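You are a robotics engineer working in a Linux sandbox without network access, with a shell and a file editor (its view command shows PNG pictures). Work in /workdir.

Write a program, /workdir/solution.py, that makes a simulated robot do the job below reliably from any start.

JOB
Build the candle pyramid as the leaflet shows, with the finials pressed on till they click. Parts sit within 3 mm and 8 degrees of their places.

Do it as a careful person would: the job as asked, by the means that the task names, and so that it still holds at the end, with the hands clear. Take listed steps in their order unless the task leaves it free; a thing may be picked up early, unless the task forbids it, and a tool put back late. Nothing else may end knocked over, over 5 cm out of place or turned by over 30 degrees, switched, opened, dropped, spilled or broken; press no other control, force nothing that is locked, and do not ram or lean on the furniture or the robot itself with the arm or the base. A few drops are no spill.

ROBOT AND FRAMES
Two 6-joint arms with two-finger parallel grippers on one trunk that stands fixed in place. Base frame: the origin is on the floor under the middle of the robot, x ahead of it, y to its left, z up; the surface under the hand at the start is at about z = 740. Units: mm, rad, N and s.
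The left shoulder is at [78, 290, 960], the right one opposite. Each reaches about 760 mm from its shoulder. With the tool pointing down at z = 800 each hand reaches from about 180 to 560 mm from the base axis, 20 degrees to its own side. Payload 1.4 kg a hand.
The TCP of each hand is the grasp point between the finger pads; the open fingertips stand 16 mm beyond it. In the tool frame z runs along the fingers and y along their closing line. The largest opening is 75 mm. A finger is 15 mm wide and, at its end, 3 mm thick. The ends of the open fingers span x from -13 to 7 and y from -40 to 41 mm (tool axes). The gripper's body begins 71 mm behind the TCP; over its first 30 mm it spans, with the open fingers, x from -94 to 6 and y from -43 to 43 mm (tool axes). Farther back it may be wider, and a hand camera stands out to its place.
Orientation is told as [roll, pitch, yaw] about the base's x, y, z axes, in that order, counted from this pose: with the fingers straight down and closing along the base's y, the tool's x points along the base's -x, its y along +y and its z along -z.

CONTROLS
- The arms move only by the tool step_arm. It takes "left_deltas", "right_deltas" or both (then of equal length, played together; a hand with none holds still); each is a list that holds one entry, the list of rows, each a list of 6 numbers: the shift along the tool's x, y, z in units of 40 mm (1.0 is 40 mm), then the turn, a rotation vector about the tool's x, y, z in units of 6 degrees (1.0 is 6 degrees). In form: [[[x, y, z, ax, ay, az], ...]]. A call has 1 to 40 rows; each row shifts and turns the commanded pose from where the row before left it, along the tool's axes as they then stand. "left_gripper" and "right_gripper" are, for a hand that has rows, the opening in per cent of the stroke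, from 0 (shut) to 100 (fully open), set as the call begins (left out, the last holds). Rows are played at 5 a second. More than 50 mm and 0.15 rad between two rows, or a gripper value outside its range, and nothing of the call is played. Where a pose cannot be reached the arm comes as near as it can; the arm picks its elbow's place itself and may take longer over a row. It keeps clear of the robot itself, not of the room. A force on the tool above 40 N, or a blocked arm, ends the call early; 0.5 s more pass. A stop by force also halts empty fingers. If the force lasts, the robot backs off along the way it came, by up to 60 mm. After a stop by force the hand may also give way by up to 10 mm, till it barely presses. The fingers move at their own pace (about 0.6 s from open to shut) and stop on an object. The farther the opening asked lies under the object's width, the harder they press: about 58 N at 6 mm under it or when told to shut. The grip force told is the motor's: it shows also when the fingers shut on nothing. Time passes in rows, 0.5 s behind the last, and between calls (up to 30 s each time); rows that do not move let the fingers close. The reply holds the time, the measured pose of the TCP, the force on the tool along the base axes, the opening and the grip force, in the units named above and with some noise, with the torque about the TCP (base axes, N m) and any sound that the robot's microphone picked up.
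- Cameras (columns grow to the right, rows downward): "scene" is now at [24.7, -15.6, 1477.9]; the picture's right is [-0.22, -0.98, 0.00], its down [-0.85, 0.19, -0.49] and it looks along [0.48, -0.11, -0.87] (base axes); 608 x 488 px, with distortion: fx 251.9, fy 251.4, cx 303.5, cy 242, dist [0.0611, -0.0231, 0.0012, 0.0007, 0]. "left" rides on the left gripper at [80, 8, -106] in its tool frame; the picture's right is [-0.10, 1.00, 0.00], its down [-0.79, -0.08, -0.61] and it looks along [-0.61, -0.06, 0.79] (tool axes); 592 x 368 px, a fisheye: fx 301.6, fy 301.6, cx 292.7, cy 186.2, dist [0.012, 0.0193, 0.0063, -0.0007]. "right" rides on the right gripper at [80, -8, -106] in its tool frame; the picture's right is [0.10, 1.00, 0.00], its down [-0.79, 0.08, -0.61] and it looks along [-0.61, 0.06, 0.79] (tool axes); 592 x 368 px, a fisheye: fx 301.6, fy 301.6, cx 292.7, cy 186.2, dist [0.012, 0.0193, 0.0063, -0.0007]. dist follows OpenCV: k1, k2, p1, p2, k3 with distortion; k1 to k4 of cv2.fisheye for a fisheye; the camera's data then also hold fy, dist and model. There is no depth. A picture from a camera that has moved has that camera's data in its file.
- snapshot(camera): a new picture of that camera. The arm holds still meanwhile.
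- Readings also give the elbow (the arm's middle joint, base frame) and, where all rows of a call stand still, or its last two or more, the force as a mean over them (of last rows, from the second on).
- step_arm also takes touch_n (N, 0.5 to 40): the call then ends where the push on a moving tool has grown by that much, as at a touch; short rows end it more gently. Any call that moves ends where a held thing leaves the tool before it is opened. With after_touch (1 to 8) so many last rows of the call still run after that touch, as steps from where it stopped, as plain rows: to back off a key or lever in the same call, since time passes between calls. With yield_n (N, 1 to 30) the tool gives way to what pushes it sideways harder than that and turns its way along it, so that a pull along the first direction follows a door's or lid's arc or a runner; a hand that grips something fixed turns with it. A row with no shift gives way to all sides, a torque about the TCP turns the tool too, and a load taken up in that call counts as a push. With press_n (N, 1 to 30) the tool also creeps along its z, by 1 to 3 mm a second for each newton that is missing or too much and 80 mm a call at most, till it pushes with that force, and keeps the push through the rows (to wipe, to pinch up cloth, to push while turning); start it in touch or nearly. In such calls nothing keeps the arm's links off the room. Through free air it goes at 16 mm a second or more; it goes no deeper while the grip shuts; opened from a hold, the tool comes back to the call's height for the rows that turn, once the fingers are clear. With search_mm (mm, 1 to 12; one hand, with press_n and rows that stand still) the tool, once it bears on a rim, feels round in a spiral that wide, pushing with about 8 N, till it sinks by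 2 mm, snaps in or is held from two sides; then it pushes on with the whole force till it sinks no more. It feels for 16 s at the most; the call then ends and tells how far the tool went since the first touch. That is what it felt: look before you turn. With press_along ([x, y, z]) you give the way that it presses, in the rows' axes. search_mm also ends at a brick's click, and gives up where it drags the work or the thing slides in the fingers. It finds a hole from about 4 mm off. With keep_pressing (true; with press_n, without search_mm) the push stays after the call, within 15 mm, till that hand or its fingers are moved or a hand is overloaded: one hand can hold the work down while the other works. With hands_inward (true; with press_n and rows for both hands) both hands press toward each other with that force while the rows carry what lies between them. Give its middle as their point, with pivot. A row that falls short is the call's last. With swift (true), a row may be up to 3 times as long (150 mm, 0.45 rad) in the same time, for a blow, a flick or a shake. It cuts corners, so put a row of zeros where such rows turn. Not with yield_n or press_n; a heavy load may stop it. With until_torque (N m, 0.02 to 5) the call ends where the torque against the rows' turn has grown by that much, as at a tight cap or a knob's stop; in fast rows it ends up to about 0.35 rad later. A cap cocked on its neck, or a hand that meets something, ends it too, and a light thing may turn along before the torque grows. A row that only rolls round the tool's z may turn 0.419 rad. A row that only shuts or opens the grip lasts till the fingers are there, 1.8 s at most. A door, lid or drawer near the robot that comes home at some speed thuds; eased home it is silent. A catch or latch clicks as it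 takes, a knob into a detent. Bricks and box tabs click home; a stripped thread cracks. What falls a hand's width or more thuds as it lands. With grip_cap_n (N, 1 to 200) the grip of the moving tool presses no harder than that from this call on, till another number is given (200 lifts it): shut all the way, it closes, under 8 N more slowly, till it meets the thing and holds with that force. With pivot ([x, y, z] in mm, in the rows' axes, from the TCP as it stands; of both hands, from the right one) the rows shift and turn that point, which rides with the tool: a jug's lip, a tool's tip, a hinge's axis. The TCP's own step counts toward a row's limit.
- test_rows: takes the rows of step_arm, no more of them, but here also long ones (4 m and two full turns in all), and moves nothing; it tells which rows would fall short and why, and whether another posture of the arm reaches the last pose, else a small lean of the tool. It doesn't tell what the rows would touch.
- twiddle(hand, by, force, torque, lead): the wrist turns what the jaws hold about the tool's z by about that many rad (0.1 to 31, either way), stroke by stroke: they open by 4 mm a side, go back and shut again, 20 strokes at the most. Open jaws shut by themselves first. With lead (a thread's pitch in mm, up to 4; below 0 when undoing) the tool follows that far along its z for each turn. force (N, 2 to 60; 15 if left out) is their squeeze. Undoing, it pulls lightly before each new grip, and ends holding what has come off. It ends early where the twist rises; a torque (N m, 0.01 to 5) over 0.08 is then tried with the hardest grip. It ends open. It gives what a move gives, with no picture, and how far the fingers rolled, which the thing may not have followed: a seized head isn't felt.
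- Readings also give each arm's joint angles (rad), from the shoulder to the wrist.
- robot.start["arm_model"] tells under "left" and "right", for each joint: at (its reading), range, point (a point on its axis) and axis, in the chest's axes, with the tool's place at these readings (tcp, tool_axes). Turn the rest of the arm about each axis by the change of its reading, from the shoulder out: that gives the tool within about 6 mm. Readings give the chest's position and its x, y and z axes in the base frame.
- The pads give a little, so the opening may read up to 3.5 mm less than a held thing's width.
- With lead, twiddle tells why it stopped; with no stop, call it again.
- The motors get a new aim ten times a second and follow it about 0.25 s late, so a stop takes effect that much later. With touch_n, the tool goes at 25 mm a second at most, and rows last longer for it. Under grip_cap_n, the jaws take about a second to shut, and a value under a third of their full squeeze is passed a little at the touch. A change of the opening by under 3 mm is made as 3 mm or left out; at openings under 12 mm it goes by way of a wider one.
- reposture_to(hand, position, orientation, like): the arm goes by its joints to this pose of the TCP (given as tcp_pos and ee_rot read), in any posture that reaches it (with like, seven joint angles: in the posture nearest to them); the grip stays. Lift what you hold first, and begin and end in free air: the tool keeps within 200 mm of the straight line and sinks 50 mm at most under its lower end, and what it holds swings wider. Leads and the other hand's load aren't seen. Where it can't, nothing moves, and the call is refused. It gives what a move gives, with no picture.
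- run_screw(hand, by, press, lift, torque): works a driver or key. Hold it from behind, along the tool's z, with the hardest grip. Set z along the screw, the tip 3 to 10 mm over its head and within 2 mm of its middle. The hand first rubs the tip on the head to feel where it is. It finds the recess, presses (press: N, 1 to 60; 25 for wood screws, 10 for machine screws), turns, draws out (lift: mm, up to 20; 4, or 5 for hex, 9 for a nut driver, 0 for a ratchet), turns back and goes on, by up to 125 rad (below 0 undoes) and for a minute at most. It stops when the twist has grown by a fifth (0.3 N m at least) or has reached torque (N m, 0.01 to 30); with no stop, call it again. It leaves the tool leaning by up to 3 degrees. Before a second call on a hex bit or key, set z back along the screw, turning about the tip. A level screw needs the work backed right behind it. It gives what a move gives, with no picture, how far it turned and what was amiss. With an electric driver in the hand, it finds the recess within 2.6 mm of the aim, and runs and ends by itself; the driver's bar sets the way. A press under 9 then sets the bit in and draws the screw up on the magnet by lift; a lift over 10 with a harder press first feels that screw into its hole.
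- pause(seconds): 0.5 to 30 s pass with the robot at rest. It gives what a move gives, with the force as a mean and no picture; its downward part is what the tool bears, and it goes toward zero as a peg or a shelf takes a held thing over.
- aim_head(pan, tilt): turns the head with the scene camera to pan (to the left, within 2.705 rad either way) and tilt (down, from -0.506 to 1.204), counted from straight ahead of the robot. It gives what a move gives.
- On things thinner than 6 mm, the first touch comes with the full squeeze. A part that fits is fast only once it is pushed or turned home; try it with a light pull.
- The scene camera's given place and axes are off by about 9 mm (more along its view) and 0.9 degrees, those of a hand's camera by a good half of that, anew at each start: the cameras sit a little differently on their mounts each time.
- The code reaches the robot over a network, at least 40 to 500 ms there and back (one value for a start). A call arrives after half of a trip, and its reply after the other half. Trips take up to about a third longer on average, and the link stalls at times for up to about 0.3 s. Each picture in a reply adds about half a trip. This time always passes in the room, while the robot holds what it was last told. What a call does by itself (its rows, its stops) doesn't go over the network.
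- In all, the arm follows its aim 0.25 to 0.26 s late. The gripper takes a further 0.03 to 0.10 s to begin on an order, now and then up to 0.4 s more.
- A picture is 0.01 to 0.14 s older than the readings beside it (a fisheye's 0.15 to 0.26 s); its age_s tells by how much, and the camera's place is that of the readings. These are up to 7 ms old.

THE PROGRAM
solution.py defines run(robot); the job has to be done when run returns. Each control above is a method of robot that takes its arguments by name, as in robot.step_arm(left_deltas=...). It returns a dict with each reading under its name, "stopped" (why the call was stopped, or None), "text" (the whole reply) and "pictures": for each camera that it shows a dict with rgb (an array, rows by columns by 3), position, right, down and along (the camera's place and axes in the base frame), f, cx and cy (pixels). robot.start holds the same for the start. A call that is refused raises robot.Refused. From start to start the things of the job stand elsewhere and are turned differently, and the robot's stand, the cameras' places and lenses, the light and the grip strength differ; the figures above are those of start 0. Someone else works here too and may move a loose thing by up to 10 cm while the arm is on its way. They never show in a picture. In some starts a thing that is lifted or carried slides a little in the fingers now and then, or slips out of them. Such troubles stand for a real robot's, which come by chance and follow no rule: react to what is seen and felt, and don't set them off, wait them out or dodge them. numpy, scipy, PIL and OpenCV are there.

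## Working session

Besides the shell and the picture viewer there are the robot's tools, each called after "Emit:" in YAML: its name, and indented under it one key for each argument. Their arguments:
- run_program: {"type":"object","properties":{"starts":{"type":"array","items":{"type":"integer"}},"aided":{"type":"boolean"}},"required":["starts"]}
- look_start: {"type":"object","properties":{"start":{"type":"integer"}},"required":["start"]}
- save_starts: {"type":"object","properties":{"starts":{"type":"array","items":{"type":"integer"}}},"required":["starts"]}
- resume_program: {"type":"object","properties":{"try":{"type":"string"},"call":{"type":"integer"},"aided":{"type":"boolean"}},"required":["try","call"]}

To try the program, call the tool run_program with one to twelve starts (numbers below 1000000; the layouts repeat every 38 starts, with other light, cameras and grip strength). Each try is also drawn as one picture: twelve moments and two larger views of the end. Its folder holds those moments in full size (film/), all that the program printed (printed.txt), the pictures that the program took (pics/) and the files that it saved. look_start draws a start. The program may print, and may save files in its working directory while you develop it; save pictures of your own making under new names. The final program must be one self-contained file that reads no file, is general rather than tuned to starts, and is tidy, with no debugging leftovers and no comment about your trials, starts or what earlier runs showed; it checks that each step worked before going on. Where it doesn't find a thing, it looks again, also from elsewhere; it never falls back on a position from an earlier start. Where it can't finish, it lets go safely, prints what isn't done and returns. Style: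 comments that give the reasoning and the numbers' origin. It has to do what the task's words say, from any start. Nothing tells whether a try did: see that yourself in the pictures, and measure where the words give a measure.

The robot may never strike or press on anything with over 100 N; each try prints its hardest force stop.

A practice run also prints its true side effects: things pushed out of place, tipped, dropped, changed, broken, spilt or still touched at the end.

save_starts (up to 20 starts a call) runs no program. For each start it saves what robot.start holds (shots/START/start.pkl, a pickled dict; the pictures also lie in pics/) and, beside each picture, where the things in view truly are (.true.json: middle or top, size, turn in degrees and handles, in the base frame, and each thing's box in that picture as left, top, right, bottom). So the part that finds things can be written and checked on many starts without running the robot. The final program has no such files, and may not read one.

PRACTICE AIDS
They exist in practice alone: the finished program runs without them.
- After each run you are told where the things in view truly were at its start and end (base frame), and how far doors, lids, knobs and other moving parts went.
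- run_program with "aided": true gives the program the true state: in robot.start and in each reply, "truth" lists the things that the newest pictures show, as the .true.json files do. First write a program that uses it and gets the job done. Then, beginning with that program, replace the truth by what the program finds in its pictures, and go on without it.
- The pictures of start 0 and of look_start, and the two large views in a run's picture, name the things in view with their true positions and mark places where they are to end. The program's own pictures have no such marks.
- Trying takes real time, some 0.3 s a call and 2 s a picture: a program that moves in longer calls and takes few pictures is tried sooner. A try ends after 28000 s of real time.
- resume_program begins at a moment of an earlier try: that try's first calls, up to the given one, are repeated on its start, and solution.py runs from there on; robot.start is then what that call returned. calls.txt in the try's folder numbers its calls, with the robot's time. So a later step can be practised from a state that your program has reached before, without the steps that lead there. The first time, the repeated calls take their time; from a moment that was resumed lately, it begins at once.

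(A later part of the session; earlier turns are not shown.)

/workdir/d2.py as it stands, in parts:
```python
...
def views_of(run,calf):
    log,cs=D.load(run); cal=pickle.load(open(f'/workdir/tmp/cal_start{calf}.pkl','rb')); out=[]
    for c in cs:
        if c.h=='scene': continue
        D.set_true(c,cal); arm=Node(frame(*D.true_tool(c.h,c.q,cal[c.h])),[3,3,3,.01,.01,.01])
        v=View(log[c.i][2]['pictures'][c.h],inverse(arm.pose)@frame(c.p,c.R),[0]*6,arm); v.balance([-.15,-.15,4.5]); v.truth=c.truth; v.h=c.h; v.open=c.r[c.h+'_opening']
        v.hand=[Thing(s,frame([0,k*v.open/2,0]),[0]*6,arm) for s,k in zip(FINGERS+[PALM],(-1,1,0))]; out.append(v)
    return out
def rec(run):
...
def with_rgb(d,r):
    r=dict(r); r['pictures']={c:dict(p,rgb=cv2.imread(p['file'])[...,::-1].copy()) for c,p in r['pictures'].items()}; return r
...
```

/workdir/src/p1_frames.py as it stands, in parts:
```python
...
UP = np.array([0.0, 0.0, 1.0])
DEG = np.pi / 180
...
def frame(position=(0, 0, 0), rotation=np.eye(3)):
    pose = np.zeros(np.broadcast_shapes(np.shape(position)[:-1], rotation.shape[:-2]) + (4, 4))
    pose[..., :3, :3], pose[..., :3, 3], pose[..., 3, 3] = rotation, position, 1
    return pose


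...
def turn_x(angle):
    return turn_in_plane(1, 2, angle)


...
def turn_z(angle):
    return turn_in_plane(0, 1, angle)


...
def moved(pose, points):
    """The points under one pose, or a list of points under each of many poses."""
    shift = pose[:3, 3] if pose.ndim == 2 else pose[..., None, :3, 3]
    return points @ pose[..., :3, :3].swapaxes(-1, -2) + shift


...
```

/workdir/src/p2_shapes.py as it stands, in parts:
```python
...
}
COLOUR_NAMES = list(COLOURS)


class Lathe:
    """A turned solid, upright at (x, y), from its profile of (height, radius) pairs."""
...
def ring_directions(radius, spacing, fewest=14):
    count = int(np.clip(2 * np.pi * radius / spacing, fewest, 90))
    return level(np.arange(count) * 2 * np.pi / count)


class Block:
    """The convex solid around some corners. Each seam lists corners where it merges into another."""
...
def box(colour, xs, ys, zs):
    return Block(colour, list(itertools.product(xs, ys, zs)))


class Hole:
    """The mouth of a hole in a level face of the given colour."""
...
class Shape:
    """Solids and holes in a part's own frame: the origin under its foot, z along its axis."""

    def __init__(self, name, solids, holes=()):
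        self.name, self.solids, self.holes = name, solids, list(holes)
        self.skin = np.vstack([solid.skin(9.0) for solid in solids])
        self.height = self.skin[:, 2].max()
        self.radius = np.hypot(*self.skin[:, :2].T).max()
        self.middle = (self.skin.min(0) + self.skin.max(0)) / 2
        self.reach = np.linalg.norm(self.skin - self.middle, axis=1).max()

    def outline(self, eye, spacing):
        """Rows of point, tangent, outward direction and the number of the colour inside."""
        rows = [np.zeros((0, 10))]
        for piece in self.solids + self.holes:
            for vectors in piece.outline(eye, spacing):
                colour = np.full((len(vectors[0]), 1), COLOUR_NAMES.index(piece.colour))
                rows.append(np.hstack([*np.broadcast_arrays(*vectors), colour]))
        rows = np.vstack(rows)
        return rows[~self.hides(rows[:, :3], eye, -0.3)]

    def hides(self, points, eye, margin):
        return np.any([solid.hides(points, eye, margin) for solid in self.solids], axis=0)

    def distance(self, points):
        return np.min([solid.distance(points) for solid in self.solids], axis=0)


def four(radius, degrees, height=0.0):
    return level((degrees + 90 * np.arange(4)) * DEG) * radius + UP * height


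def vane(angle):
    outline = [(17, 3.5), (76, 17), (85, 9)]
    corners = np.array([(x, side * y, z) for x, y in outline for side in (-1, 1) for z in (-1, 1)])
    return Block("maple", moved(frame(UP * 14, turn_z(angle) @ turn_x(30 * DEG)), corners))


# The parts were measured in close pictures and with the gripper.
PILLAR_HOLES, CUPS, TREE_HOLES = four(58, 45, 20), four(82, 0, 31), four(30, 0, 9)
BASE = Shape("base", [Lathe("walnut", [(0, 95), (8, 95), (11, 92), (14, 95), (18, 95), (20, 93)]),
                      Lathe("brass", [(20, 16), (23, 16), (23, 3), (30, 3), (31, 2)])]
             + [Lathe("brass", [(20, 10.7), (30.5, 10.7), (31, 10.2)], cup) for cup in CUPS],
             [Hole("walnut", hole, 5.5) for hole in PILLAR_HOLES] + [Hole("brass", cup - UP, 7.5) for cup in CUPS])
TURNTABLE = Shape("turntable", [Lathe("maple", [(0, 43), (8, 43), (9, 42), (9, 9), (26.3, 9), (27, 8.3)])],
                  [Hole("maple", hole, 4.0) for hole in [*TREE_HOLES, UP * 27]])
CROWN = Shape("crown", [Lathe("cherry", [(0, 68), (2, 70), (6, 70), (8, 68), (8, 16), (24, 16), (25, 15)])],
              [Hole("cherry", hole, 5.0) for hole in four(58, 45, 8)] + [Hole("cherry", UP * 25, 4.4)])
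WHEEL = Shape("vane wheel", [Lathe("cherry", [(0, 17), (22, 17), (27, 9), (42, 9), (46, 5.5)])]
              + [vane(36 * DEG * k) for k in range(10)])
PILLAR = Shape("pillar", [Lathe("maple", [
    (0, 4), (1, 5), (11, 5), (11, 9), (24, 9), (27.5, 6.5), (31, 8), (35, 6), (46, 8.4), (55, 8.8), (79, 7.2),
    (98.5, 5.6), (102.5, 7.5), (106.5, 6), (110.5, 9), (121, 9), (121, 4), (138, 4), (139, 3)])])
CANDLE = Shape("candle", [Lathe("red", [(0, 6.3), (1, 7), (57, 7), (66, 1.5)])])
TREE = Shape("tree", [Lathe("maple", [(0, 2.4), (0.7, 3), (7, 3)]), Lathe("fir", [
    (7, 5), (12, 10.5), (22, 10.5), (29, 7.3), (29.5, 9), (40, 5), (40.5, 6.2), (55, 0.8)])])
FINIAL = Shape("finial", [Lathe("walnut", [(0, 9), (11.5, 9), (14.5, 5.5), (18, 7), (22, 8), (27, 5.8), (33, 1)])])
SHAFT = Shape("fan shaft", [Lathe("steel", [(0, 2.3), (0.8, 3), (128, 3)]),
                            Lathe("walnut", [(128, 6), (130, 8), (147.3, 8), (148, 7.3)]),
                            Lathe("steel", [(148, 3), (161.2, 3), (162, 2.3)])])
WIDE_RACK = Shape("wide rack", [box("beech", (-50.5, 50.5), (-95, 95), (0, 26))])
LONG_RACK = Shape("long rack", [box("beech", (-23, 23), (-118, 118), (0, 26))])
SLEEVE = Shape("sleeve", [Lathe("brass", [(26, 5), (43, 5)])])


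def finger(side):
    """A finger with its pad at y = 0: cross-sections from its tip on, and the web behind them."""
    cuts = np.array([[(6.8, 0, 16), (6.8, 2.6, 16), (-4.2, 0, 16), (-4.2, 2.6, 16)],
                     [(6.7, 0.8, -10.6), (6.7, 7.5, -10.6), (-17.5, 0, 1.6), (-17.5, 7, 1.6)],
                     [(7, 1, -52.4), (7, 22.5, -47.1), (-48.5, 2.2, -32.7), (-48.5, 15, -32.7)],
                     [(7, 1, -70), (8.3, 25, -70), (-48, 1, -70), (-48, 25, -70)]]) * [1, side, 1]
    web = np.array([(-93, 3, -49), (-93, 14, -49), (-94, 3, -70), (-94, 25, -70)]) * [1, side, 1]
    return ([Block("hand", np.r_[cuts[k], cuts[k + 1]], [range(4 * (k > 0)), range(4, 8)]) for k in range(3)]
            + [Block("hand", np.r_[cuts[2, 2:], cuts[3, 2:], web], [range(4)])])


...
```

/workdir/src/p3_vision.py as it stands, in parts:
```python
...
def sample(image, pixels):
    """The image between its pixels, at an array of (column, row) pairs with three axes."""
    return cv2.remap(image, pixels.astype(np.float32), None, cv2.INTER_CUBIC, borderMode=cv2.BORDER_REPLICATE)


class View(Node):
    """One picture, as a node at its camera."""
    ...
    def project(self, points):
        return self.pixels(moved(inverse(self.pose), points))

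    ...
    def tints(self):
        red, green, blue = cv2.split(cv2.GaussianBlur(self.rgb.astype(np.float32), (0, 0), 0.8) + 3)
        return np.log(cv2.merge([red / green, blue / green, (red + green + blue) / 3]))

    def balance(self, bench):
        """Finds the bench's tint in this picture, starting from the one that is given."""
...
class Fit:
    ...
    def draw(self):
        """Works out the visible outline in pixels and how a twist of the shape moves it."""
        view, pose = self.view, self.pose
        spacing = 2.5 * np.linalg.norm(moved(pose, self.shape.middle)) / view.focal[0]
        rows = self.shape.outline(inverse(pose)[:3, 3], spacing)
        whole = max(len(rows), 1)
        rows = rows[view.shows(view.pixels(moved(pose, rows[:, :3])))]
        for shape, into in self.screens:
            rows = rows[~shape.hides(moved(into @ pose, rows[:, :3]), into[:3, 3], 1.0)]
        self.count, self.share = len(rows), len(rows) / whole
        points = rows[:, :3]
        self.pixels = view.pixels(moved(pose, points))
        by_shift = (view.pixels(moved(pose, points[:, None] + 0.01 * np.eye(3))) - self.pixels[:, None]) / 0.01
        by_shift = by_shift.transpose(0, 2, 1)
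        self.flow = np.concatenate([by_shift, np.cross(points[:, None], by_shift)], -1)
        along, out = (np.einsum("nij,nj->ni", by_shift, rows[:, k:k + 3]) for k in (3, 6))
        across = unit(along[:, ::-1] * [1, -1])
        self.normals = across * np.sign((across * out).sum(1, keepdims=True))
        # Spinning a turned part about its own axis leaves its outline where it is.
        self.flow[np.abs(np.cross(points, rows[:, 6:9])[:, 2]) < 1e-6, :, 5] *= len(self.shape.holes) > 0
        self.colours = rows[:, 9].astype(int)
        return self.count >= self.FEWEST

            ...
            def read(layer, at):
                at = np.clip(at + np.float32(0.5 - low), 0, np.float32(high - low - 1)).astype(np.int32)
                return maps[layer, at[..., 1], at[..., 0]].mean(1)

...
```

Emit:
run_program:
  starts: [5,7,11,13,16,18,22,25,28,31,35]
  aided: true

```text
start 5: the program ran to its end; ended at 108 s after 60 calls; force stops 0; side effects: none; picture: runs/018_start5/film.png
truly, at the start (base frame, mm): pyramid base middle [445.0, 110.0, 755.0], turned -90.0 degrees; maple turntable middle [335.0, -128.0, 753.0], turned -88.0 degrees; cherry crown middle [502.0, -107.0, 752.0], turned 89.0 degrees; fan shaft middle [258.0, -34.0, 825.0], turned -90.0 degrees; vane wheel middle [486.0, 333.0, 763.0], turned -98.0 degrees; maple pillar middle [336.0, 423.0, 822.0], turned -85.0 degrees; turned tree middle [320.0, 173.0, 767.0], turned -13.0 degrees; red candle middle [283.0, 419.0, 780.0], turned -85.0 degrees; maple pillar middle [341.0, 376.0, 822.0], turned -85.0 degrees; turned tree middle [216.0, 63.0, 767.0], turned 6.0 degrees; red candle middle [287.0, 371.0, 780.0], turned -85.0 degrees; maple pillar middle [345.0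, 328.0, 822.0], turned -85.0 degrees; turned tree middle [206.0, 293.0, 767.0], turned -73.0 degrees; red candle middle [291.0, 323.0, 780.0], turned -85.0 degrees; maple pillar middle [349.0, 280.0, 822.0], turned -85.0 degrees; turned tree middle [219.0, 129.0, 767.0], turned 66.0 degrees
truly, at the end (base frame, mm): pyramid base middle [445.0, 110.0, 755.0], turned -90.0 degrees; maple turntable middle [335.0, -128.0, 753.0], turned -88.0 degrees; cherry crown middle [502.0, -107.0, 752.0], turned 89.0 degrees; fan shaft middle [258.0, -34.0, 825.0], turned -90.0 degrees; vane wheel middle [486.0, 333.0, 763.0], turned -98.0 degrees; maple pillar middle [336.0, 423.0, 822.0], turned -85.0 degrees; turned tree middle [320.0, 173.0, 767.0], turned -13.0 degrees; red candle middle [283.0, 419.0, 780.0], turned -85.0 degrees; maple pillar middle [341.0, 376.0, 822.0], turned -85.0 degrees; turned tree middle [216.0, 63.0, 767.0], turned 6.0 degrees; red candle middle [287.0, 371.0, 780.0], turned -85.0 degrees; maple pillar middle [345.0, 328.0, 822.0], turned -85.0 degrees; turned tree middle [206.0, 293.0, 767.0], turned -73.0 degrees; red candle middle [291.0, 323.0, 780.0], turned -85.0 degrees; maple pillar middle [349.0, 280.0, 822.0], turned -85.0 degrees; turned tree middle [219.0, 129.0, 767.0], turned 66.0 degrees

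start 7: the program ran to its end; ended at 113 s after 60 calls; force stops 0; side effects: none; picture: runs/018_start7/film.png
truly, at the start (base frame, mm): pyramid base middle [631.0, -42.0, 755.0], turned -86.0 degrees; maple turntable middle [488.0, -278.0, 753.0], turned -93.0 degrees; cherry crown middle [648.0, -273.0, 752.0], turned -96.0 degrees; fan shaft middle [408.0, -184.0, 825.0], turned -90.0 degrees; vane wheel middle [633.0, 165.0, 763.0], turned -91.0 degrees; maple pillar middle [481.0, 249.0, 822.0], turned -98.0 degrees; turned tree middle [352.0, -63.0, 767.0], turned 162.0 degrees; red candle middle [427.0, 257.0, 780.0], turned -98.0 degrees; maple pillar middle [474.0, 201.0, 822.0], turned -98.0 degrees; turned tree middle [374.0, -150.0, 767.0], turned 19.0 degrees; red candle middle [420.0, 209.0, 780.0], turned -98.0 degrees; maple pillar middle [467.0, 154.0, 822.0], turned -98.0 degrees; turned tree middle [501.0, -199.0, 767.0], turned 84.0 degrees; red candle middle [413.0, 162.0, 780.0], turned -98.0 degrees; maple pillar middle [460.0, 106.0, 822.0], turned -98.0 degrees; turned tree middle [500.0, -11.0, 767.0], turned 85.0 degrees
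truly, at the end (base frame, mm): pyramid base middle [631.0, -42.0, 755.0], turned -86.0 degrees; maple turntable middle [488.0, -278.0, 753.0], turned -93.0 degrees; cherry crown middle [648.0, -273.0, 752.0], turned -96.0 degrees; fan shaft middle [408.0, -184.0, 825.0], turned -90.0 degrees; vane wheel middle [633.0, 165.0, 763.0], turned -91.0 degrees; maple pillar middle [481.0, 249.0, 822.0], turned -98.0 degrees; turned tree middle [352.0, -63.0, 767.0], turned 162.0 degrees; red candle middle [427.0, 257.0, 780.0], turned -98.0 degrees; maple pillar middle [474.0, 201.0, 822.0], turned -98.0 degrees; turned tree middle [374.0, -150.0, 767.0], turned 19.0 degrees; red candle middle [420.0, 209.0, 780.0], turned -98.0 degrees; maple pillar middle [467.0, 154.0, 822.0], turned -98.0 degrees; turned tree middle [501.0, -199.0, 767.0], turned 84.0 degrees; red candle middle [413.0, 162.0, 780.0], turned -98.0 degrees; maple pillar middle [460.0, 106.0, 822.0], turned -98.0 degrees; turned tree middle [500.0, -11.0, 767.0], turned 85.0 degrees

start 11: the program ran to its end; ended at 116 s after 60 calls; force stops 0; side effects: none; picture: runs/018_start11/film.png
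truly, at the start (base frame, mm): pyramid base middle [595.0, 10.0, 755.0], turned -90.0 degrees; maple turntable middle [495.0, -251.0, 753.0], turned -82.0 degrees; cherry crown middle [692.0, -204.0, 752.0], turned -88.0 degrees; fan shaft middle [408.0, -134.0, 825.0], turned -90.0 degrees; vane wheel middle [655.0, 226.0, 763.0], turned -97.0 degrees; maple pillar middle [443.0, 303.0, 822.0], turned -83.0 degrees; turned tree middle [366.0, -66.0, 767.0], turned 0.0 degrees; red candle middle [390.0, 297.0, 780.0], turned -83.0 degrees; maple pillar middle [449.0, 255.0, 822.0], turned -83.0 degrees; turned tree middle [723.0, 39.0, 767.0], turned 32.0 degrees; red candle middle [395.0, 249.0, 780.0], turned -83.0 degrees; maple pillar middle [454.0, 207.0, 822.0], turned -83.0 degrees; turned tree middle [359.0, -303.0, 767.0], turned 161.0 degrees; red candle middle [401.0, 201.0, 780.0], turned -83.0 degrees; maple pillar middle [460.0, 160.0, 822.0], turned -83.0 degrees; turned tree middle [609.0, -309.0, 767.0], turned 32.0 degrees
truly, at the end (base frame, mm): pyramid base middle [595.0, 10.0, 755.0], turned -90.0 degrees; maple turntable middle [495.0, -251.0, 753.0], turned -82.0 degrees; cherry crown middle [692.0, -204.0, 752.0], turned -88.0 degrees; fan shaft middle [408.0, -134.0, 825.0], turned -90.0 degrees; vane wheel middle [655.0, 226.0, 763.0], turned -97.0 degrees; maple pillar middle [443.0, 303.0, 822.0], turned -83.0 degrees; turned tree middle [366.0, -66.0, 767.0], turned 0.0 degrees; red candle middle [390.0, 297.0, 780.0], turned -83.0 degrees; maple pillar middle [449.0, 255.0, 822.0], turned -83.0 degrees; turned tree middle [723.0, 39.0, 767.0], turned 32.0 degrees; red candle middle [395.0, 249.0, 780.0], turned -83.0 degrees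; maple pillar middle [454.0, 207.0, 822.0], turned -83.0 degrees; turned tree middle [359.0, -303.0, 767.0], turned 161.0 degrees; red candle middle [401.0, 201.0, 780.0], turned -83.0 degrees; maple pillar middle [460.0, 160.0, 822.0], turned -83.0 degrees; turned tree middle [609.0, -309.0, 767.0], turned 32.0 degrees

start 13: the program ran to its end; ended at 128 s after 60 calls; force stops 0; side effects: none; picture: runs/018_start13/film.png
truly, at the start (base frame, mm): pyramid base middle [598.0, 112.0, 755.0], turned -76.0 degrees; maple turntable middle [434.0, -141.0, 753.0], turned -98.0 degrees; cherry crown middle [580.0, -94.0, 752.0], turned -90.0 degrees; fan shaft middle [358.0, -34.0, 825.0], turned -90.0 degrees; vane wheel middle [584.0, 336.0, 763.0], turned 86.0 degrees; maple pillar middle [400.0, 417.0, 822.0], turned -92.0 degrees; turned tree middle [416.0, 17.0, 767.0], turned -10.0 degrees; red candle middle [346.0, 418.0, 780.0], turned -92.0 degrees; maple pillar middle [399.0, 369.0, 822.0], turned -92.0 degrees; turned tree middle [302.0, -25.0, 767.0], turned 106.0 degrees; red candle middle [345.0, 371.0, 780.0], turned -92.0 degrees; maple pillar middle [397.0, 321.0, 822.0], turned -92.0 degrees; turned tree middle [298.0, 81.0, 749.0], turned 52.0 degrees; red candle middle [343.0, 323.0, 780.0], turned -92.0 degrees; maple pillar middle [396.0, 273.0, 822.0], turned -92.0 degrees; turned tree middle [587.0, -194.0, 767.0], turned 126.0 degrees
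truly, at the end (base frame, mm): pyramid base middle [598.0, 112.0, 755.0], turned -76.0 degrees; maple turntable middle [434.0, -141.0, 753.0], turned -98.0 degrees; cherry crown middle [580.0, -94.0, 752.0], turned -90.0 degrees; fan shaft middle [358.0, -34.0, 825.0], turned -90.0 degrees; vane wheel middle [584.0, 336.0, 763.0], turned 86.0 degrees; maple pillar middle [400.0, 417.0, 822.0], turned -92.0 degrees; turned tree middle [416.0, 17.0, 767.0], turned -10.0 degrees; red candle middle [346.0, 418.0, 780.0], turned -92.0 degrees; maple pillar middle [399.0, 369.0, 822.0], turned -92.0 degrees; turned tree middle [302.0, -25.0, 767.0], turned 106.0 degrees; red candle middle [345.0, 371.0, 780.0], turned -92.0 degrees; maple pillar middle [397.0, 321.0, 822.0], turned -92.0 degrees; turned tree middle [298.0, 81.0, 749.0], turned 52.0 degrees; red candle middle [343.0, 323.0, 780.0], turned -92.0 degrees; maple pillar middle [396.0, 273.0, 822.0], turned -92.0 degrees; turned tree middle [587.0, -194.0, 767.0], turned 126.0 degrees

start 16: the program ran to its end; ended at 117 s after 60 calls; force stops 0; side effects: none; picture: runs/018_start16/film.png
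truly, at the start (base frame, mm): pyramid base middle [531.0, -95.0, 755.0], turned -98.0 degrees; maple turntable middle [385.0, -335.0, 753.0], turned -90.0 degrees; cherry crown middle [542.0, -322.0, 752.0], turned 128.0 degrees; fan shaft middle [317.0, -244.0, 825.0], turned -88.0 degrees; vane wheel middle [526.0, 135.0, 763.0], turned -89.0 degrees; maple pillar middle [365.0, 177.0, 822.0], turned -100.0 degrees; turned tree middle [288.0, -2.0, 755.0], turned -111.0 degrees; red candle middle [312.0, 187.0, 780.0], turned -100.0 degrees; maple pillar middle [356.0, 130.0, 822.0], turned -100.0 degrees; turned tree middle [272.0, -339.0, 749.0], turned -156.0 degrees; red candle middle [303.0, 140.0, 780.0], turned -100.0 degrees; maple pillar middle [347.0, 83.0, 822.0], turned -100.0 degrees; turned tree middle [263.0, -169.0, 767.0], turned 91.0 degrees; red candle middle [294.0, 92.0, 780.0], turned -100.0 degrees; maple pillar middle [339.0, 35.0, 822.0], turned -100.0 degrees; turned tree middle [382.0, -242.0, 767.0], turned 139.0 degrees
truly, at the end (base frame, mm): pyramid base middle [531.0, -95.0, 755.0], turned -98.0 degrees; maple turntable middle [385.0, -335.0, 753.0], turned -90.0 degrees; cherry crown middle [542.0, -322.0, 752.0], turned 128.0 degrees; fan shaft middle [317.0, -244.0, 825.0], turned -88.0 degrees; vane wheel middle [526.0, 135.0, 763.0], turned -89.0 degrees; maple pillar middle [365.0, 177.0, 822.0], turned -100.0 degrees; turned tree middle [288.0, -2.0, 755.0], turned -111.0 degrees; red candle middle [312.0, 187.0, 780.0], turned -100.0 degrees; maple pillar middle [356.0, 130.0, 822.0], turned -100.0 degrees; turned tree middle [272.0, -339.0, 749.0], turned -156.0 degrees; red candle middle [303.0, 140.0, 780.0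], turned -100.0 degrees; maple pillar middle [347.0, 83.0, 822.0], turned -100.0 degrees; turned tree middle [263.0, -169.0, 767.0], turned 91.0 degrees; red candle middle [294.0, 92.0, 780.0], turned -100.0 degrees; maple pillar middle [339.0, 35.0, 822.0], turned -100.0 degrees; turned tree middle [382.0, -242.0, 767.0], turned 139.0 degrees

start 18: the program ran to its end; ended at 107 s after 60 calls; force stops 0; side effects: none; picture: runs/018_start18/film.png
truly, at the start (base frame, mm): pyramid base middle [436.0, -54.0, 755.0], turned -90.0 degrees; maple turntable middle [351.0, -222.0, 753.0], turned 86.0 degrees; cherry crown middle [485.0, -240.0, 752.0], turned -90.0 degrees; fan shaft middle [258.0, -184.0, 825.0], turned -90.0 degrees; vane wheel middle [500.0, 186.0, 763.0], turned -90.0 degrees; maple pillar middle [328.0, 230.0, 822.0], turned -93.0 degrees; turned tree middle [573.0, 58.0, 767.0], turned -89.0 degrees; red candle middle [274.0, 234.0, 780.0], turned -93.0 degrees; maple pillar middle [325.0, 183.0, 822.0], turned -93.0 degrees; turned tree middle [220.0, -216.0, 767.0], turned -99.0 degrees; red candle middle [271.0, 186.0, 780.0], turned -93.0 degrees; maple pillar middle [323.0, 135.0, 822.0], turned -93.0 degrees; turned tree middle [270.0, -221.0, 767.0], turned 77.0 degrees; red candle middle [269.0, 138.0, 780.0], turned -93.0 degrees; maple pillar middle [320.0, 87.0, 822.0], turned -93.0 degrees; turned tree middle [378.0, -329.0, 767.0], turned -3.0 degrees
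truly, at the end (base frame, mm): pyramid base middle [436.0, -54.0, 755.0], turned -90.0 degrees; maple turntable middle [351.0, -222.0, 753.0], turned 86.0 degrees; cherry crown middle [485.0, -240.0, 752.0], turned -90.0 degrees; fan shaft middle [258.0, -184.0, 825.0], turned -90.0 degrees; vane wheel middle [500.0, 186.0, 763.0], turned -90.0 degrees; maple pillar middle [328.0, 230.0, 822.0], turned -93.0 degrees; turned tree middle [573.0, 58.0, 767.0], turned -89.0 degrees; red candle middle [274.0, 234.0, 780.0], turned -93.0 degrees; maple pillar middle [325.0, 183.0, 822.0], turned -93.0 degrees; turned tree middle [220.0, -216.0, 767.0], turned -99.0 degrees; red candle middle [271.0, 186.0, 780.0], turned -93.0 degrees; maple pillar middle [323.0, 135.0, 822.0], turned -93.0 degrees; turned tree middle [270.0, -221.0, 767.0], turned 77.0 degrees; red candle middle [269.0, 138.0, 780.0], turned -93.0 degrees; maple pillar middle [320.0, 87.0, 822.0], turned -93.0 degrees; turned tree middle [378.0, -329.0, 767.0], turned -3.0 degrees

start 22: the program ran to its end; ended at 118 s after 60 calls; force stops 0; side effects: none; picture: runs/018_start22/film.png
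truly, at the start (base frame, mm): pyramid base middle [453.0, 124.0, 755.0], turned -90.0 degrees; maple turntable middle [296.0, -126.0, 753.0], turned -100.0 degrees; cherry crown middle [494.0, -108.0, 752.0], turned 73.0 degrees; fan shaft middle [258.0, -34.0, 825.0], turned -90.0 degrees; vane wheel middle [461.0, 331.0, 763.0], turned -88.0 degrees; maple pillar middle [312.0, 377.0, 822.0], turned -90.0 degrees; turned tree middle [310.0, 124.0, 767.0], turned -87.0 degrees; red candle middle [258.0, 377.0, 780.0], turned -90.0 degrees; maple pillar middle [312.0, 329.0, 822.0], turned -90.0 degrees; turned tree middle [208.0, 7.0, 767.0], turned -120.0 degrees; red candle middle [258.0, 329.0, 780.0], turned -90.0 degrees; maple pillar middle [312.0, 281.0, 822.0], turned -90.0 degrees; turned tree middle [310.0, -209.0, 767.0], turned 64.0 degrees; red candle middle [258.0, 281.0, 780.0], turned -90.0 degrees; maple pillar middle [312.0, 233.0, 822.0], turned -90.0 degrees; turned tree middle [220.0, 90.0, 767.0], turned -8.0 degrees
truly, at the end (base frame, mm): pyramid base middle [453.0, 124.0, 755.0], turned -90.0 degrees; maple turntable middle [296.0, -126.0, 753.0], turned -100.0 degrees; cherry crown middle [494.0, -108.0, 752.0], turned 73.0 degrees; fan shaft middle [258.0, -34.0, 825.0], turned -90.0 degrees; vane wheel middle [461.0, 331.0, 763.0], turned -88.0 degrees; maple pillar middle [312.0, 377.0, 822.0], turned -90.0 degrees; turned tree middle [310.0, 124.0, 767.0], turned -87.0 degrees; red candle middle [258.0, 377.0, 780.0], turned -90.0 degrees; maple pillar middle [312.0, 329.0, 822.0], turned -90.0 degrees; turned tree middle [208.0, 7.0, 767.0], turned -120.0 degrees; red candle middle [258.0, 329.0, 780.0], turned -90.0 degrees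; maple pillar middle [312.0, 281.0, 822.0], turned -90.0 degrees; turned tree middle [310.0, -209.0, 767.0], turned 64.0 degrees; red candle middle [258.0, 281.0, 780.0], turned -90.0 degrees; maple pillar middle [312.0, 233.0, 822.0], turned -90.0 degrees; turned tree middle [220.0, 90.0, 767.0], turned -8.0 degrees

start 25: the program ran to its end; ended at 109 s after 60 calls; force stops 0; side effects: none; picture: runs/018_start25/film.png
truly, at the start (base frame, mm): pyramid base middle [608.0, 8.0, 755.0], turned -89.0 degrees; maple turntable middle [576.0, -257.0, 753.0], turned -95.0 degrees; cherry crown middle [742.0, -218.0, 752.0], turned 107.0 degrees; fan shaft middle [408.0, -134.0, 825.0], turned -90.0 degrees; vane wheel middle [641.0, 220.0, 763.0], turned -84.0 degrees; maple pillar middle [504.0, 293.0, 822.0], turned -90.0 degrees; turned tree middle [376.0, 339.0, 767.0], turned 140.0 degrees; red candle middle [450.0, 294.0, 780.0], turned -90.0 degrees; maple pillar middle [504.0, 245.0, 822.0], turned -90.0 degrees; turned tree middle [353.0, 93.0, 767.0], turned 10.0 degrees; red candle middle [450.0, 246.0, 780.0], turned -90.0 degrees; maple pillar middle [504.0, 197.0, 822.0], turned -90.0 degrees; turned tree middle [460.0, 0.0, 767.0], turned 121.0 degrees; red candle middle [450.0, 198.0, 780.0], turned -90.0 degrees; maple pillar middle [503.0, 149.0, 822.0], turned -90.0 degrees; turned tree middle [446.0, -43.0, 767.0], turned 52.0 degrees
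truly, at the end (base frame, mm): pyramid base middle [608.0, 8.0, 755.0], turned -89.0 degrees; maple turntable middle [576.0, -257.0, 753.0], turned -95.0 degrees; cherry crown middle [742.0, -218.0, 752.0], turned 107.0 degrees; fan shaft middle [408.0, -134.0, 825.0], turned -90.0 degrees; vane wheel middle [641.0, 220.0, 763.0], turned -84.0 degrees; maple pillar middle [504.0, 293.0, 822.0], turned -90.0 degrees; turned tree middle [376.0, 339.0, 767.0], turned 140.0 degrees; red candle middle [450.0, 294.0, 780.0], turned -90.0 degrees; maple pillar middle [504.0, 245.0, 822.0], turned -90.0 degrees; turned tree middle [353.0, 93.0, 767.0], turned 10.0 degrees; red candle middle [450.0, 246.0, 780.0], turned -90.0 degrees; maple pillar middle [504.0, 197.0, 822.0], turned -90.0 degrees; turned tree middle [460.0, 0.0, 767.0], turned 121.0 degrees; red candle middle [450.0, 198.0, 780.0], turned -90.0 degrees; maple pillar middle [503.0, 149.0, 822.0], turned -90.0 degrees; turned tree middle [446.0, -43.0, 767.0], turned 52.0 degrees

start 28: the program ran to its end; ended at 128 s after 60 calls; force stops 0; side effects: none; picture: runs/018_start28/film.png
truly, at the start (base frame, mm): pyramid base middle [534.0, -49.0, 755.0], turned -85.0 degrees; maple turntable middle [392.0, -274.0, 753.0], turned -85.0 degrees; cherry crown middle [571.0, -268.0, 752.0], turned 56.0 degrees; fan shaft middle [308.0, -184.0, 825.0], turned -90.0 degrees; vane wheel middle [524.0, 169.0, 763.0], turned -81.0 degrees; maple pillar middle [362.0, 227.0, 822.0], turned -90.0 degrees; turned tree middle [257.0, 109.0, 767.0], turned 63.0 degrees; red candle middle [308.0, 227.0, 780.0], turned -90.0 degrees; maple pillar middle [362.0, 179.0, 822.0], turned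 -90.0 degrees; turned tree middle [363.0, 34.0, 749.0], turned 117.0 degrees; red candle middle [308.0, 179.0, 780.0], turned -90.0 degrees; maple pillar middle [362.0, 131.0, 822.0], turned -90.0 degrees; turned tree middle [427.0, 33.0, 749.0], turned 129.0 degrees; red candle middle [308.0, 131.0, 780.0], turned -90.0 degrees; maple pillar middle [362.0, 83.0, 822.0], turned -90.0 degrees; turned tree middle [271.0, -5.0, 767.0], turned -175.0 degrees
truly, at the end (base frame, mm): pyramid base middle [534.0, -49.0, 755.0], turned -85.0 degrees; maple turntable middle [392.0, -274.0, 753.0], turned -85.0 degrees; cherry crown middle [571.0, -268.0, 752.0], turned 56.0 degrees; fan shaft middle [308.0, -184.0, 825.0], turned -90.0 degrees; vane wheel middle [524.0, 169.0, 763.0], turned -81.0 degrees; maple pillar middle [362.0, 227.0, 822.0], turned -90.0 degrees; turned tree middle [257.0, 109.0, 767.0], turned 63.0 degrees; red candle middle [308.0, 227.0, 780.0], turned -90.0 degrees; maple pillar middle [362.0, 179.0, 822.0], turned -90.0 degrees; turned tree middle [363.0, 34.0, 749.0], turned 117.0 degrees; red candle middle [308.0, 179.0, 780.0], turned -90.0 degrees; maple pillar middle [362.0, 131.0, 822.0], turned -90.0 degrees; turned tree middle [427.0, 33.0, 749.0], turned 129.0 degrees; red candle middle [308.0, 131.0, 780.0], turned -90.0 degrees; maple pillar middle [362.0, 83.0, 822.0], turned -90.0 degrees; turned tree middle [271.0, -5.0, 767.0], turned -175.0 degrees

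start 31: the program ran to its end; ended at 114 s after 60 calls; force stops 0; side effects: none; picture: runs/018_start31/film.png
truly, at the start (base frame, mm): pyramid base middle [596.0, -109.0, 755.0], turned -90.0 degrees; maple turntable middle [475.0, -335.0, 753.0], turned -91.0 degrees; cherry crown middle [684.0, -319.0, 752.0], turned 116.0 degrees; fan shaft middle [408.0, -234.0, 825.0], turned -90.0 degrees; vane wheel middle [612.0, 110.0, 763.0], turned -95.0 degrees; maple pillar middle [454.0, 220.0, 822.0], turned -91.0 degrees; turned tree middle [354.0, -236.0, 767.0], turned 91.0 degrees; red candle middle [400.0, 222.0, 780.0], turned -91.0 degrees; maple pillar middle [452.0, 172.0, 822.0], turned -91.0 degrees; turned tree middle [370.0, -282.0, 767.0], turned 179.0 degrees; red candle middle [398.0, 174.0, 780.0], turned -91.0 degrees; maple pillar middle [451.0, 124.0, 822.0], turned -91.0 degrees; turned tree middle [471.0, -98.0, 767.0], turned -144.0 degrees; red candle middle [397.0, 126.0, 780.0], turned -91.0 degrees; maple pillar middle [450.0, 76.0, 822.0], turned -91.0 degrees; turned tree middle [558.0, -290.0, 767.0], turned -88.0 degrees
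truly, at the end (base frame, mm): pyramid base middle [596.0, -109.0, 755.0], turned -90.0 degrees; maple turntable middle [475.0, -335.0, 753.0], turned -91.0 degrees; cherry crown middle [684.0, -319.0, 752.0], turned 116.0 degrees; fan shaft middle [408.0, -234.0, 825.0], turned -90.0 degrees; vane wheel middle [612.0, 110.0, 763.0], turned -95.0 degrees; maple pillar middle [454.0, 220.0, 822.0], turned -91.0 degrees; turned tree middle [354.0, -236.0, 767.0], turned 91.0 degrees; red candle middle [400.0, 222.0, 780.0], turned -91.0 degrees; maple pillar middle [452.0, 172.0, 822.0], turned -91.0 degrees; turned tree middle [370.0, -282.0, 767.0], turned 179.0 degrees; red candle middle [398.0, 174.0, 780.0], turned -91.0 degrees; maple pillar middle [451.0, 124.0, 822.0], turned -91.0 degrees; turned tree middle [471.0, -98.0, 767.0], turned -144.0 degrees; red candle middle [397.0, 126.0, 780.0], turned -91.0 degrees; maple pillar middle [450.0, 76.0, 822.0], turned -91.0 degrees; turned tree middle [558.0, -290.0, 767.0], turned -88.0 degrees

start 35: the program ran to its end; ended at 109 s after 60 calls; force stops 0; side effects: none; picture: runs/018_start35/film.png
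truly, at the start (base frame, mm): pyramid base middle [629.0, -51.0, 755.0], turned -179.0 degrees; maple turntable middle [528.0, -282.0, 753.0], turned -170.0 degrees; cherry crown middle [696.0, -269.0, 752.0], turned -65.0 degrees; fan shaft middle [422.0, -209.0, 825.0], turned -87.0 degrees; vane wheel middle [697.0, 184.0, 763.0], turned -91.0 degrees; maple pillar middle [491.0, 212.0, 822.0], turned -92.0 degrees; turned tree middle [364.0, -56.0, 767.0], turned -94.0 degrees; red candle middle [437.0, 214.0, 780.0], turned -92.0 degrees; maple pillar middle [489.0, 164.0, 822.0], turned -92.0 degrees; turned tree middle [357.0, 17.0, 767.0], turned 47.0 degrees; red candle middle [435.0, 166.0, 780.0], turned -92.0 degrees; maple pillar middle [488.0, 116.0, 822.0], turned -92.0 degrees; turned tree middle [477.0, -51.0, 767.0], turned -10.0 degrees; red candle middle [434.0, 118.0, 780.0], turned -92.0 degrees; maple pillar middle [486.0, 68.0, 822.0], turned -92.0 degrees; turned tree middle [518.0, -206.0, 767.0], turned 88.0 degrees
truly, at the end (base frame, mm): pyramid base middle [629.0, -51.0, 755.0], turned -179.0 degrees; maple turntable middle [528.0, -282.0, 753.0], turned -170.0 degrees; cherry crown middle [696.0, -269.0, 752.0], turned -65.0 degrees; fan shaft middle [422.0, -209.0, 825.0], turned -87.0 degrees; vane wheel middle [697.0, 184.0, 763.0], turned -91.0 degrees; maple pillar middle [491.0, 212.0, 822.0], turned -92.0 degrees; turned tree middle [364.0, -56.0, 767.0], turned -94.0 degrees; red candle middle [437.0, 214.0, 780.0], turned -92.0 degrees; maple pillar middle [489.0, 164.0, 822.0], turned -92.0 degrees; turned tree middle [357.0, 17.0, 767.0], turned 47.0 degrees; red candle middle [435.0, 166.0, 780.0], turned -92.0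 degrees; maple pillar middle [488.0, 116.0, 822.0], turned -92.0 degrees; turned tree middle [477.0, -51.0, 767.0], turned -10.0 degrees; red candle middle [434.0, 118.0, 780.0], turned -92.0 degrees; maple pillar middle [486.0, 68.0, 822.0], turned -92.0 degrees; turned tree middle [518.0, -206.0, 767.0], turned 88.0 degrees
```

```bash
cd /workdir; cat runs/018_start5/o.txt
```

```text
left [ 1. -8. -7.  3. -1.  1.] [ 1.9  0.2  0.1 -0.2  0.4  0.3]
left [-4.  3.  8. -4.  3. -5.] [0. 0. 0. 0. 0. 0.]
left [-2. 15. -5. 11. -4. -5.] [ 0.   0.  -0.  -0.  -0.1 -0.5]
left [  2.   2. -14.  -6.   4.   2.] [-0.  -0.3  0.5 -0.3 -0.   0. ]
left [  1.   3. -14.   9.  -0.   5.] [0. 0. 0. 0. 0. 0.]
left [ -1. -11.  18.  -1.   4.  -1.] [ 0.2  0.3 -0.6  0.2 -0.1  0.1]
left [ 1. -4.  6.  6. -5. -4.] [ 0.2 -0.   0.  -0.3  1.   0.1]
left [ -2.   4.  -1. -16.   1.   6.] [-0.   0.1  0.1 -0.   0.6  0.6]
left [ -0. -10.  -6.   4.  -0.  -4.] [-1.1 -0.1 -0.  -0.  -1.3 -1.8]
right [ -6. -10.   3.  -7.   5.   1.] [-0.2  0.   0.   0.  -0.4 -1.5]
right [  4.  -6.  21. -14.  -1.   6.] [-0.  -0.1  0.1  0.2  0.  -0. ]
right [-0. 15. -6. 11. -1. -2.] [ 0.2 -0.  -0.  -0.   0.7  0.1]
right [ -2.   2. -11.  -2.  -1.   2.] [-0.5 -0.3  0.2 -0.3  0.   0.3]
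right [-2. -1. -3.  3. -1. -3.] [-0.4 -0.  -0.  -0.  -0.5 -0. ]
right [-1. -9. 10. -4. -1. -2.] [0. 0. 0. 0. 0. 0.]
right [ 2. -8. 12. -1.  2.  5.] [ 0.1  0.2  0.  -0.2 -0.1  0.1]
right [  2.   8. -14.  10.  -1.  -0.] [ 0.1  0.   0.2  0.1 -0.   0. ]
right [ -1. -14.   6. -10.  -1.   1.] [-0.2  0.1  0.2 -0.   0.1 -0.1]
```

```bash
cd /workdir && python - <<'E'
s=open('src/p2_shapes.py').read()
a=s.index('def vane('); b=s.index('def finger(')
s=s[:a]+'''def vane(angle):
    outline = [(17, 5.3), (71.4, 17.2), (84.8, 10.1)]
    corners = np.array([(x, side * y, z) for x, y in outline for side in (-1, 1) for z in (-1, 1)])
    return Block("maple", moved(frame(UP * 14.2, turn_z(angle) @ turn_x(30 * DEG)), corners))


# The parts were measured by fitting these outlines to many close pictures, and with the gripper.
PILLAR_HOLES, CUPS, TREE_HOLES = four(58, 45, 20), four(80, 0, 31), four(30, 0, 8)
BASE = Shape("base", [Lathe("walnut", [(0, 92.5), (1.5, 95), (5.2, 95), (10.3, 91.7), (12.7, 93.7), (19.2, 93.7), (20, 92)]),
                      Lathe("brass", [(20, 15.9), (23.2, 15.9), (23.2, 2.8), (30, 2.8), (31, 2)])]
             + [Lathe("brass", [(20, 10.25), (30.5, 10.25)], cup) for cup in CUPS],
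             [Hole("walnut", hole, 5.2) for hole in PILLAR_HOLES], repeats=4)
TURNTABLE = Shape("turntable", [Lathe("maple", [(0, 42.6), (1, 42.9), (7.8, 42.9), (7.8, 8.9), (25.8, 8.9), (26.8, 8.3)])],
                  [Hole("maple", hole, 3.2) for hole in [*TREE_HOLES, UP * 26.8]], repeats=4)
CROWN = Shape("crown", [Lathe("cherry", [(0, 65.1), (6.2, 70.1), (7, 70.1), (9, 68.6), (9, 15.8), (25, 15.8)])],
              [Hole("cherry", hole, 4.2) for hole in four(58, 45, 9)] + [Hole("cherry", UP * 25, 3.5)], repeats=4)
WHEEL = Shape("vane wheel", [Lathe("cherry", [(0, 16.8), (22.8, 16.8), (26.8, 8.9), (42, 8.9), (46, 6.6)])]
              + [vane(45 * DEG * k) for k in range(8)], repeats=8)
PILLAR = Shape("pillar", [Lathe("maple", [
    (0, 4), (1, 5), (12, 5), (12, 9), (23.1, 9), (27.2, 6.6), (30.1, 8.1), (34.8, 6.4), (46, 8.7), (55.6, 9), (79, 7.2),
    (98.2, 5.9), (102.8, 8), (106.5, 5.8), (110.8, 9), (122, 9), (122, 4), (138, 4), (139, 3)])], lying=90)
CANDLE = Shape("candle", [Lathe("red", [(0, 6.3), (1, 6.95), (57.8, 6.95), (62.2, 4.7), (65.7, 1.1)])], lying=90)
TREE = Shape("tree", [Lathe("maple", [(0, 2.4), (0.7, 3), (7.2, 3)]), Lathe("fir", [
    (7.2, 5.5), (12.4, 10.4), (21.3, 10.4), (28.6, 6.7), (29.5, 9), (40, 4.3), (40.4, 6.4), (54.3, 0.8)])], lying=101)
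FINIAL = Shape("finial", [Lathe("walnut", [
    (0, 8.8), (10.6, 8.8), (13.5, 5.5), (17.4, 7.7), (21.8, 7.9), (26.7, 5.1), (30.8, 1.2)])], lying=95)
SHAFT = Shape("fan shaft", [Lathe("steel", [(0, 2.3), (0.8, 2.95), (128.4, 2.95)]),
                            Lathe("walnut", [(128.4, 5.7), (130.4, 7.9), (147.2, 7.9), (148.6, 6.9)]),
                            Lathe("steel", [(148.6, 2.95), (161.2, 2.95), (162, 2.3)])], lying=88)
WIDE_RACK = Shape("wide rack", [box("beech", (-50.5, 50.5), (-95.7, 95.7), (0, 25))], repeats=2)
LONG_RACK = Shape("long rack", [box("beech", (-22.6, 22.6), (-118.5, 118.5), (0, 25))], repeats=2)
SLEEVE = Shape("sleeve", [Lathe("brass", [(25, 5), (51, 5)])])


'''+s[b:]
s=s.replace('''    """Solids and holes in a part's own frame: the origin under its foot, z along its axis."""

    def __init__(self, name, solids, holes=()):
        self.name, self.solids, self.holes = name, solids, list(holes)
''','''    """Solids and holes in a part's own frame: the origin under its foot, z along its axis.

    It looks the same so many times (repeats) in a turn about z, or at any angle if that is 0.
    If it can lie on its side, lying is how many degrees its axis then is from upright.
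    """

    def __init__(self, name, solids, holes=(), repeats=0, lying=0):
        self.name, self.solids, self.holes, self.repeats, self.lying = name, solids, list(holes), repeats, lying * DEG
''')
open('src/p2_shapes.py','w').write(s)
s=open('src/p3_vision.py').read()
s=s.replace('''        self.flow[np.abs(np.cross(points, rows[:, 6:9])[:, 2]) < 1e-6, :, 5] *= len(self.shape.holes) > 0
''','''        self.flow[np.abs(np.cross(points, rows[:, 6:9])[:, 2]) < 1e-6, :, 5] = 0
''')
open('src/p3_vision.py','w').write(s)
E
cat > t2.py <<'E'
from d2 import *
np.set_printoptions(precision=2,suppress=True,linewidth=200)
for run in sorted(glob.glob('runs/01[78]_*')):
    d,L=rec(run[5:]); r=with_rgb(d,L[4][2]); p=r['pictures']['scene']; v=View(p,frame(p['position'],np.array([p['right'],p['down'],p['along']]).T),[0]*6); T=v.tints()
    get=lambda P:sample(T,v.project(P)[:,None])[:,0]
    tr={t['name'].split()[-1]:np.array(t['centre']) for t in r['truth']}
    b=get(tr['base']+ring_directions(110,5)*112-UP*15); b=np.median(b[b[:,0]<np.percentile(b[:,0],70)],0); v.balance(b)
    o=f'{run[14:]:3} {v.bench}'
    for n,rad in(('base',45),('crown',35),('turntable',15)): o+=f' {np.median(get(tr[n]+ring_directions(rad,5)*rad),0)-v.bench}'
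    for i in(13,47):
        r=with_rgb(d,L[i][2]); p=list(r['pictures'].values())[0]; w=View(p,np.eye(4),[0]*6); t=w.tints()[:140].reshape(-1,3); w.balance(np.median(t[t[:,0]<np.percentile(t[:,0],30)],0)); o+=f' | {w.bench} {np.median(w.tints()[350:,250:350].reshape(-1,3),0)[:2]-w.bench[:2]} {np.percentile(t[:,0],99.5)-w.bench[0]:.2f}'
    print(o)
E
python t2.py
```

```text
0   [-0.12 -0.18  4.32] [ 0.37 -0.04 -0.27] [ 0.64 -0.21  0.02] [ 0.25 -0.08  0.55] | [-0.12 -0.18  4.22] [0.15 0.14] 1.09 | [-0.1  -0.19  4.4 ] [0.15 0.12] 0.53
1   [-0.14 -0.2   4.46] [ 0.37 -0.05 -0.31] [ 0.65 -0.22 -0.  ] [ 0.24 -0.06  0.55] | [-0.14 -0.17  4.29] [0.17 0.09] 0.96 | [-0.16 -0.16  4.51] [0.14 0.15] 0.48
2   [-0.14 -0.17  4.47] [ 0.38 -0.05 -0.26] [ 0.65 -0.22  0.1 ] [ 0.26 -0.1   0.52] | [-0.11 -0.19  4.24] [0.19 0.06] 1.11 | [-0.16 -0.17  4.39] [0.15 0.14] 0.57
3   [-0.11 -0.19  4.64] [ 0.36 -0.04 -0.19] [ 0.62 -0.19  0.06] [ 0.24 -0.09  0.59] | [-0.09 -0.22  4.33] [0.17 0.08] 0.40 | [-0.11 -0.17  4.43] [0.14 0.14] 0.56
11  [-0.14 -0.19  4.22] [ 0.39 -0.07 -0.29] [ 0.67 -0.24  0.07] [ 0.25 -0.09  0.5 ] | [-0.1  -0.16  4.36] [0.17 0.09] 0.66 | [-0.12 -0.15  4.33] [0.15 0.14] 0.44
13  [-0.14 -0.16  4.3 ] [ 0.36 -0.04 -0.2 ] [ 0.64 -0.22  0.04] [ 0.25 -0.09  0.46] | [-0.21 -0.09  4.43] [0.17 0.06] 0.64 | [-0.14 -0.18  4.31] [0.16 0.13] 0.65
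16  [-0.1  -0.19  4.75] [ 0.35 -0.03 -0.22] [ 0.61 -0.21  0.1 ] [ 0.23 -0.08  0.57] | [-0.13 -0.19  4.23] [0.15 0.13] 1.06 | [-0.12 -0.18  4.35] [0.15 0.12] 0.65
18  [-0.17 -0.17  4.34] [ 0.38 -0.06 -0.21] [ 0.64 -0.21  0.05] [ 0.25 -0.08  0.53] | [-0.08 -0.21  4.31] [0.17 0.07] 0.40 | [-0.12 -0.19  4.37] [0.14 0.14] 0.62
22  [-0.08 -0.23  4.31] [ 0.38 -0.06 -0.25] [ 0.63 -0.21  0.05] [ 0.24 -0.08  0.57] | [-0.11 -0.18  4.31] [0.15 0.12] 0.67 | [-0.12 -0.18  4.29] [0.15 0.14] 0.66
25  [-0.21 -0.11  4.57] [ 0.37 -0.05 -0.22] [ 0.64 -0.2  -0.01] [ 0.23 -0.07  0.47] | [-0.14 -0.15  4.32] [0.17 0.07] 0.93 | [-0.11 -0.17  4.36] [0.16 0.11] 0.44
28  [-0.16 -0.18  4.33] [ 0.37 -0.04 -0.25] [ 0.64 -0.2   0.  ] [ 0.25 -0.09  0.54] | [-0.1  -0.2   4.36] [0.18 0.06] 0.42 | [-0.13 -0.2   4.3 ] [0.15 0.13] 0.49
31  [-0.1  -0.23  4.41] [ 0.38 -0.07 -0.29] [ 0.64 -0.22  0.08] [ 0.25 -0.09  0.53] | [-0.13 -0.2   4.34] [0.16 0.1 ] 1.07 | [-0.1  -0.2   4.31] [0.17 0.11] 0.65
35  [-0.13 -0.18  4.21] [ 0.39 -0.06 -0.19] [ 0.66 -0.23  0.06] [ 0.25 -0.08  0.5 ] | [-0.16 -0.16  4.21] [0.17 0.08] 1.14 | [-0.14 -0.15  4.28] [0.17 0.1 ] 0.60
5   [-0.24 -0.14  4.26] [ 0.38 -0.05 -0.25] [ 0.64 -0.2  -0.04] [ 0.25 -0.09  0.58] | [-0.12 -0.18  4.39] [0.16 0.07] 0.65 | [-0.11 -0.19  4.29] [0.14 0.14] 0.65
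7   [-0.12 -0.19  4.46] [ 0.38 -0.05 -0.18] [ 0.65 -0.22  0.11] [ 0.25 -0.09  0.52] | [-0.13 -0.17  4.27] [0.17 0.04] 1.08 | [-0.13 -0.17  4.41] [0.15 0.12] 0.44
```

```bash
cd /workdir && cat > t2.py <<'E'
from d2 import *
V=views_of('016_start10',10)
def tri(*obs):
    s=least_squares(lambda p:np.concatenate([V[i].project(p)-(np.array([591,367])-(np.array(u)-[i%3*592,i//3*368])) for i,u in obs]),np.array([650,0,800.])); print(s.x.round(1),s.fun.round(1))
tri((0,(217,143)),(10,(822,1156)),(7,(1015,897)),(5,(1397,430)));tri((0,(238,313)),(10,(792,1307)),(1,(920,235)),(7,(964,1021)),(6,(114,944)));tri((0,(459,262)),(10,(941,1335)),(6,(483,1022)),(5,(1650,598)));tri((10,(943,1160)),(4,(1157,407)),(7,(1180,890)))
v=V[10]; print(np.percentile(v.tints()[::-1,::-1][70:200,240:340].reshape(-1,3)-v.bench,[25,50,75],axis=0).round(2))
E
python t2.py; python - <<'E'
s=open('/workdir/src/p2_shapes.py').read()
a=s.index('    "bench"'); b=s.index('}\nCOLOUR_NAMES')
s=s[:a]+'''    "bench": (0.00, 0.00, -0.15, 0.05, 0.06, 0.55),
    "maple": (0.24, -0.08, 0.40, 0.05, 0.06, 0.40),
    "beech": (0.32, -0.14, 0.30, 0.05, 0.06, 0.40),
    "cherry": (0.59, -0.19, 0.00, 0.10, 0.08, 0.40),
    "walnut": (0.34, -0.04, -0.30, 0.08, 0.06, 0.35),
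    "red": (1.05, 0.00, -0.25, 0.20, 0.12, 0.45),
    "fir": (-0.24, -0.28, -0.25, 0.12, 0.10, 0.45),
    "brass": (0.40, -0.48, -0.15, 0.09, 0.18, 0.50),
    "steel": (0.19, 0.02, -0.05, 0.05, 0.07, 0.50),
    "hand": (0.17, 0.08, -0.50, 0.07, 0.07, 0.50),
    "paper": (0.19, 0.07, 0.65, 0.04, 0.06, 0.30),
'''+s[b:]
open('/workdir/src/p2_shapes.py','w').write(s)
E
```

```text
[ 815.7  123.8 1026. ] [ -1.6   7.9  61.8 -16.8 -14.4   3.5 -42.1   5.9]
[656.  106.4 734.8] [-14.5   6.8  70.9  -3.1   4.4   7.7 -19.8 -17.  -23.1  -2.5]
[ 649.1 -302.5  733.5] [-1.5  1.5 -2.1 -2.   1.6  2.6  0.  -2.9]
[1216.2 -187.3 1166.8] [ 40.1  -2.2 -32.6 -12.7   4.3  24.3]
[[0.16 0.05 0.46]
 [0.17 0.09 0.76]
 [0.18 0.09 0.84]]
```

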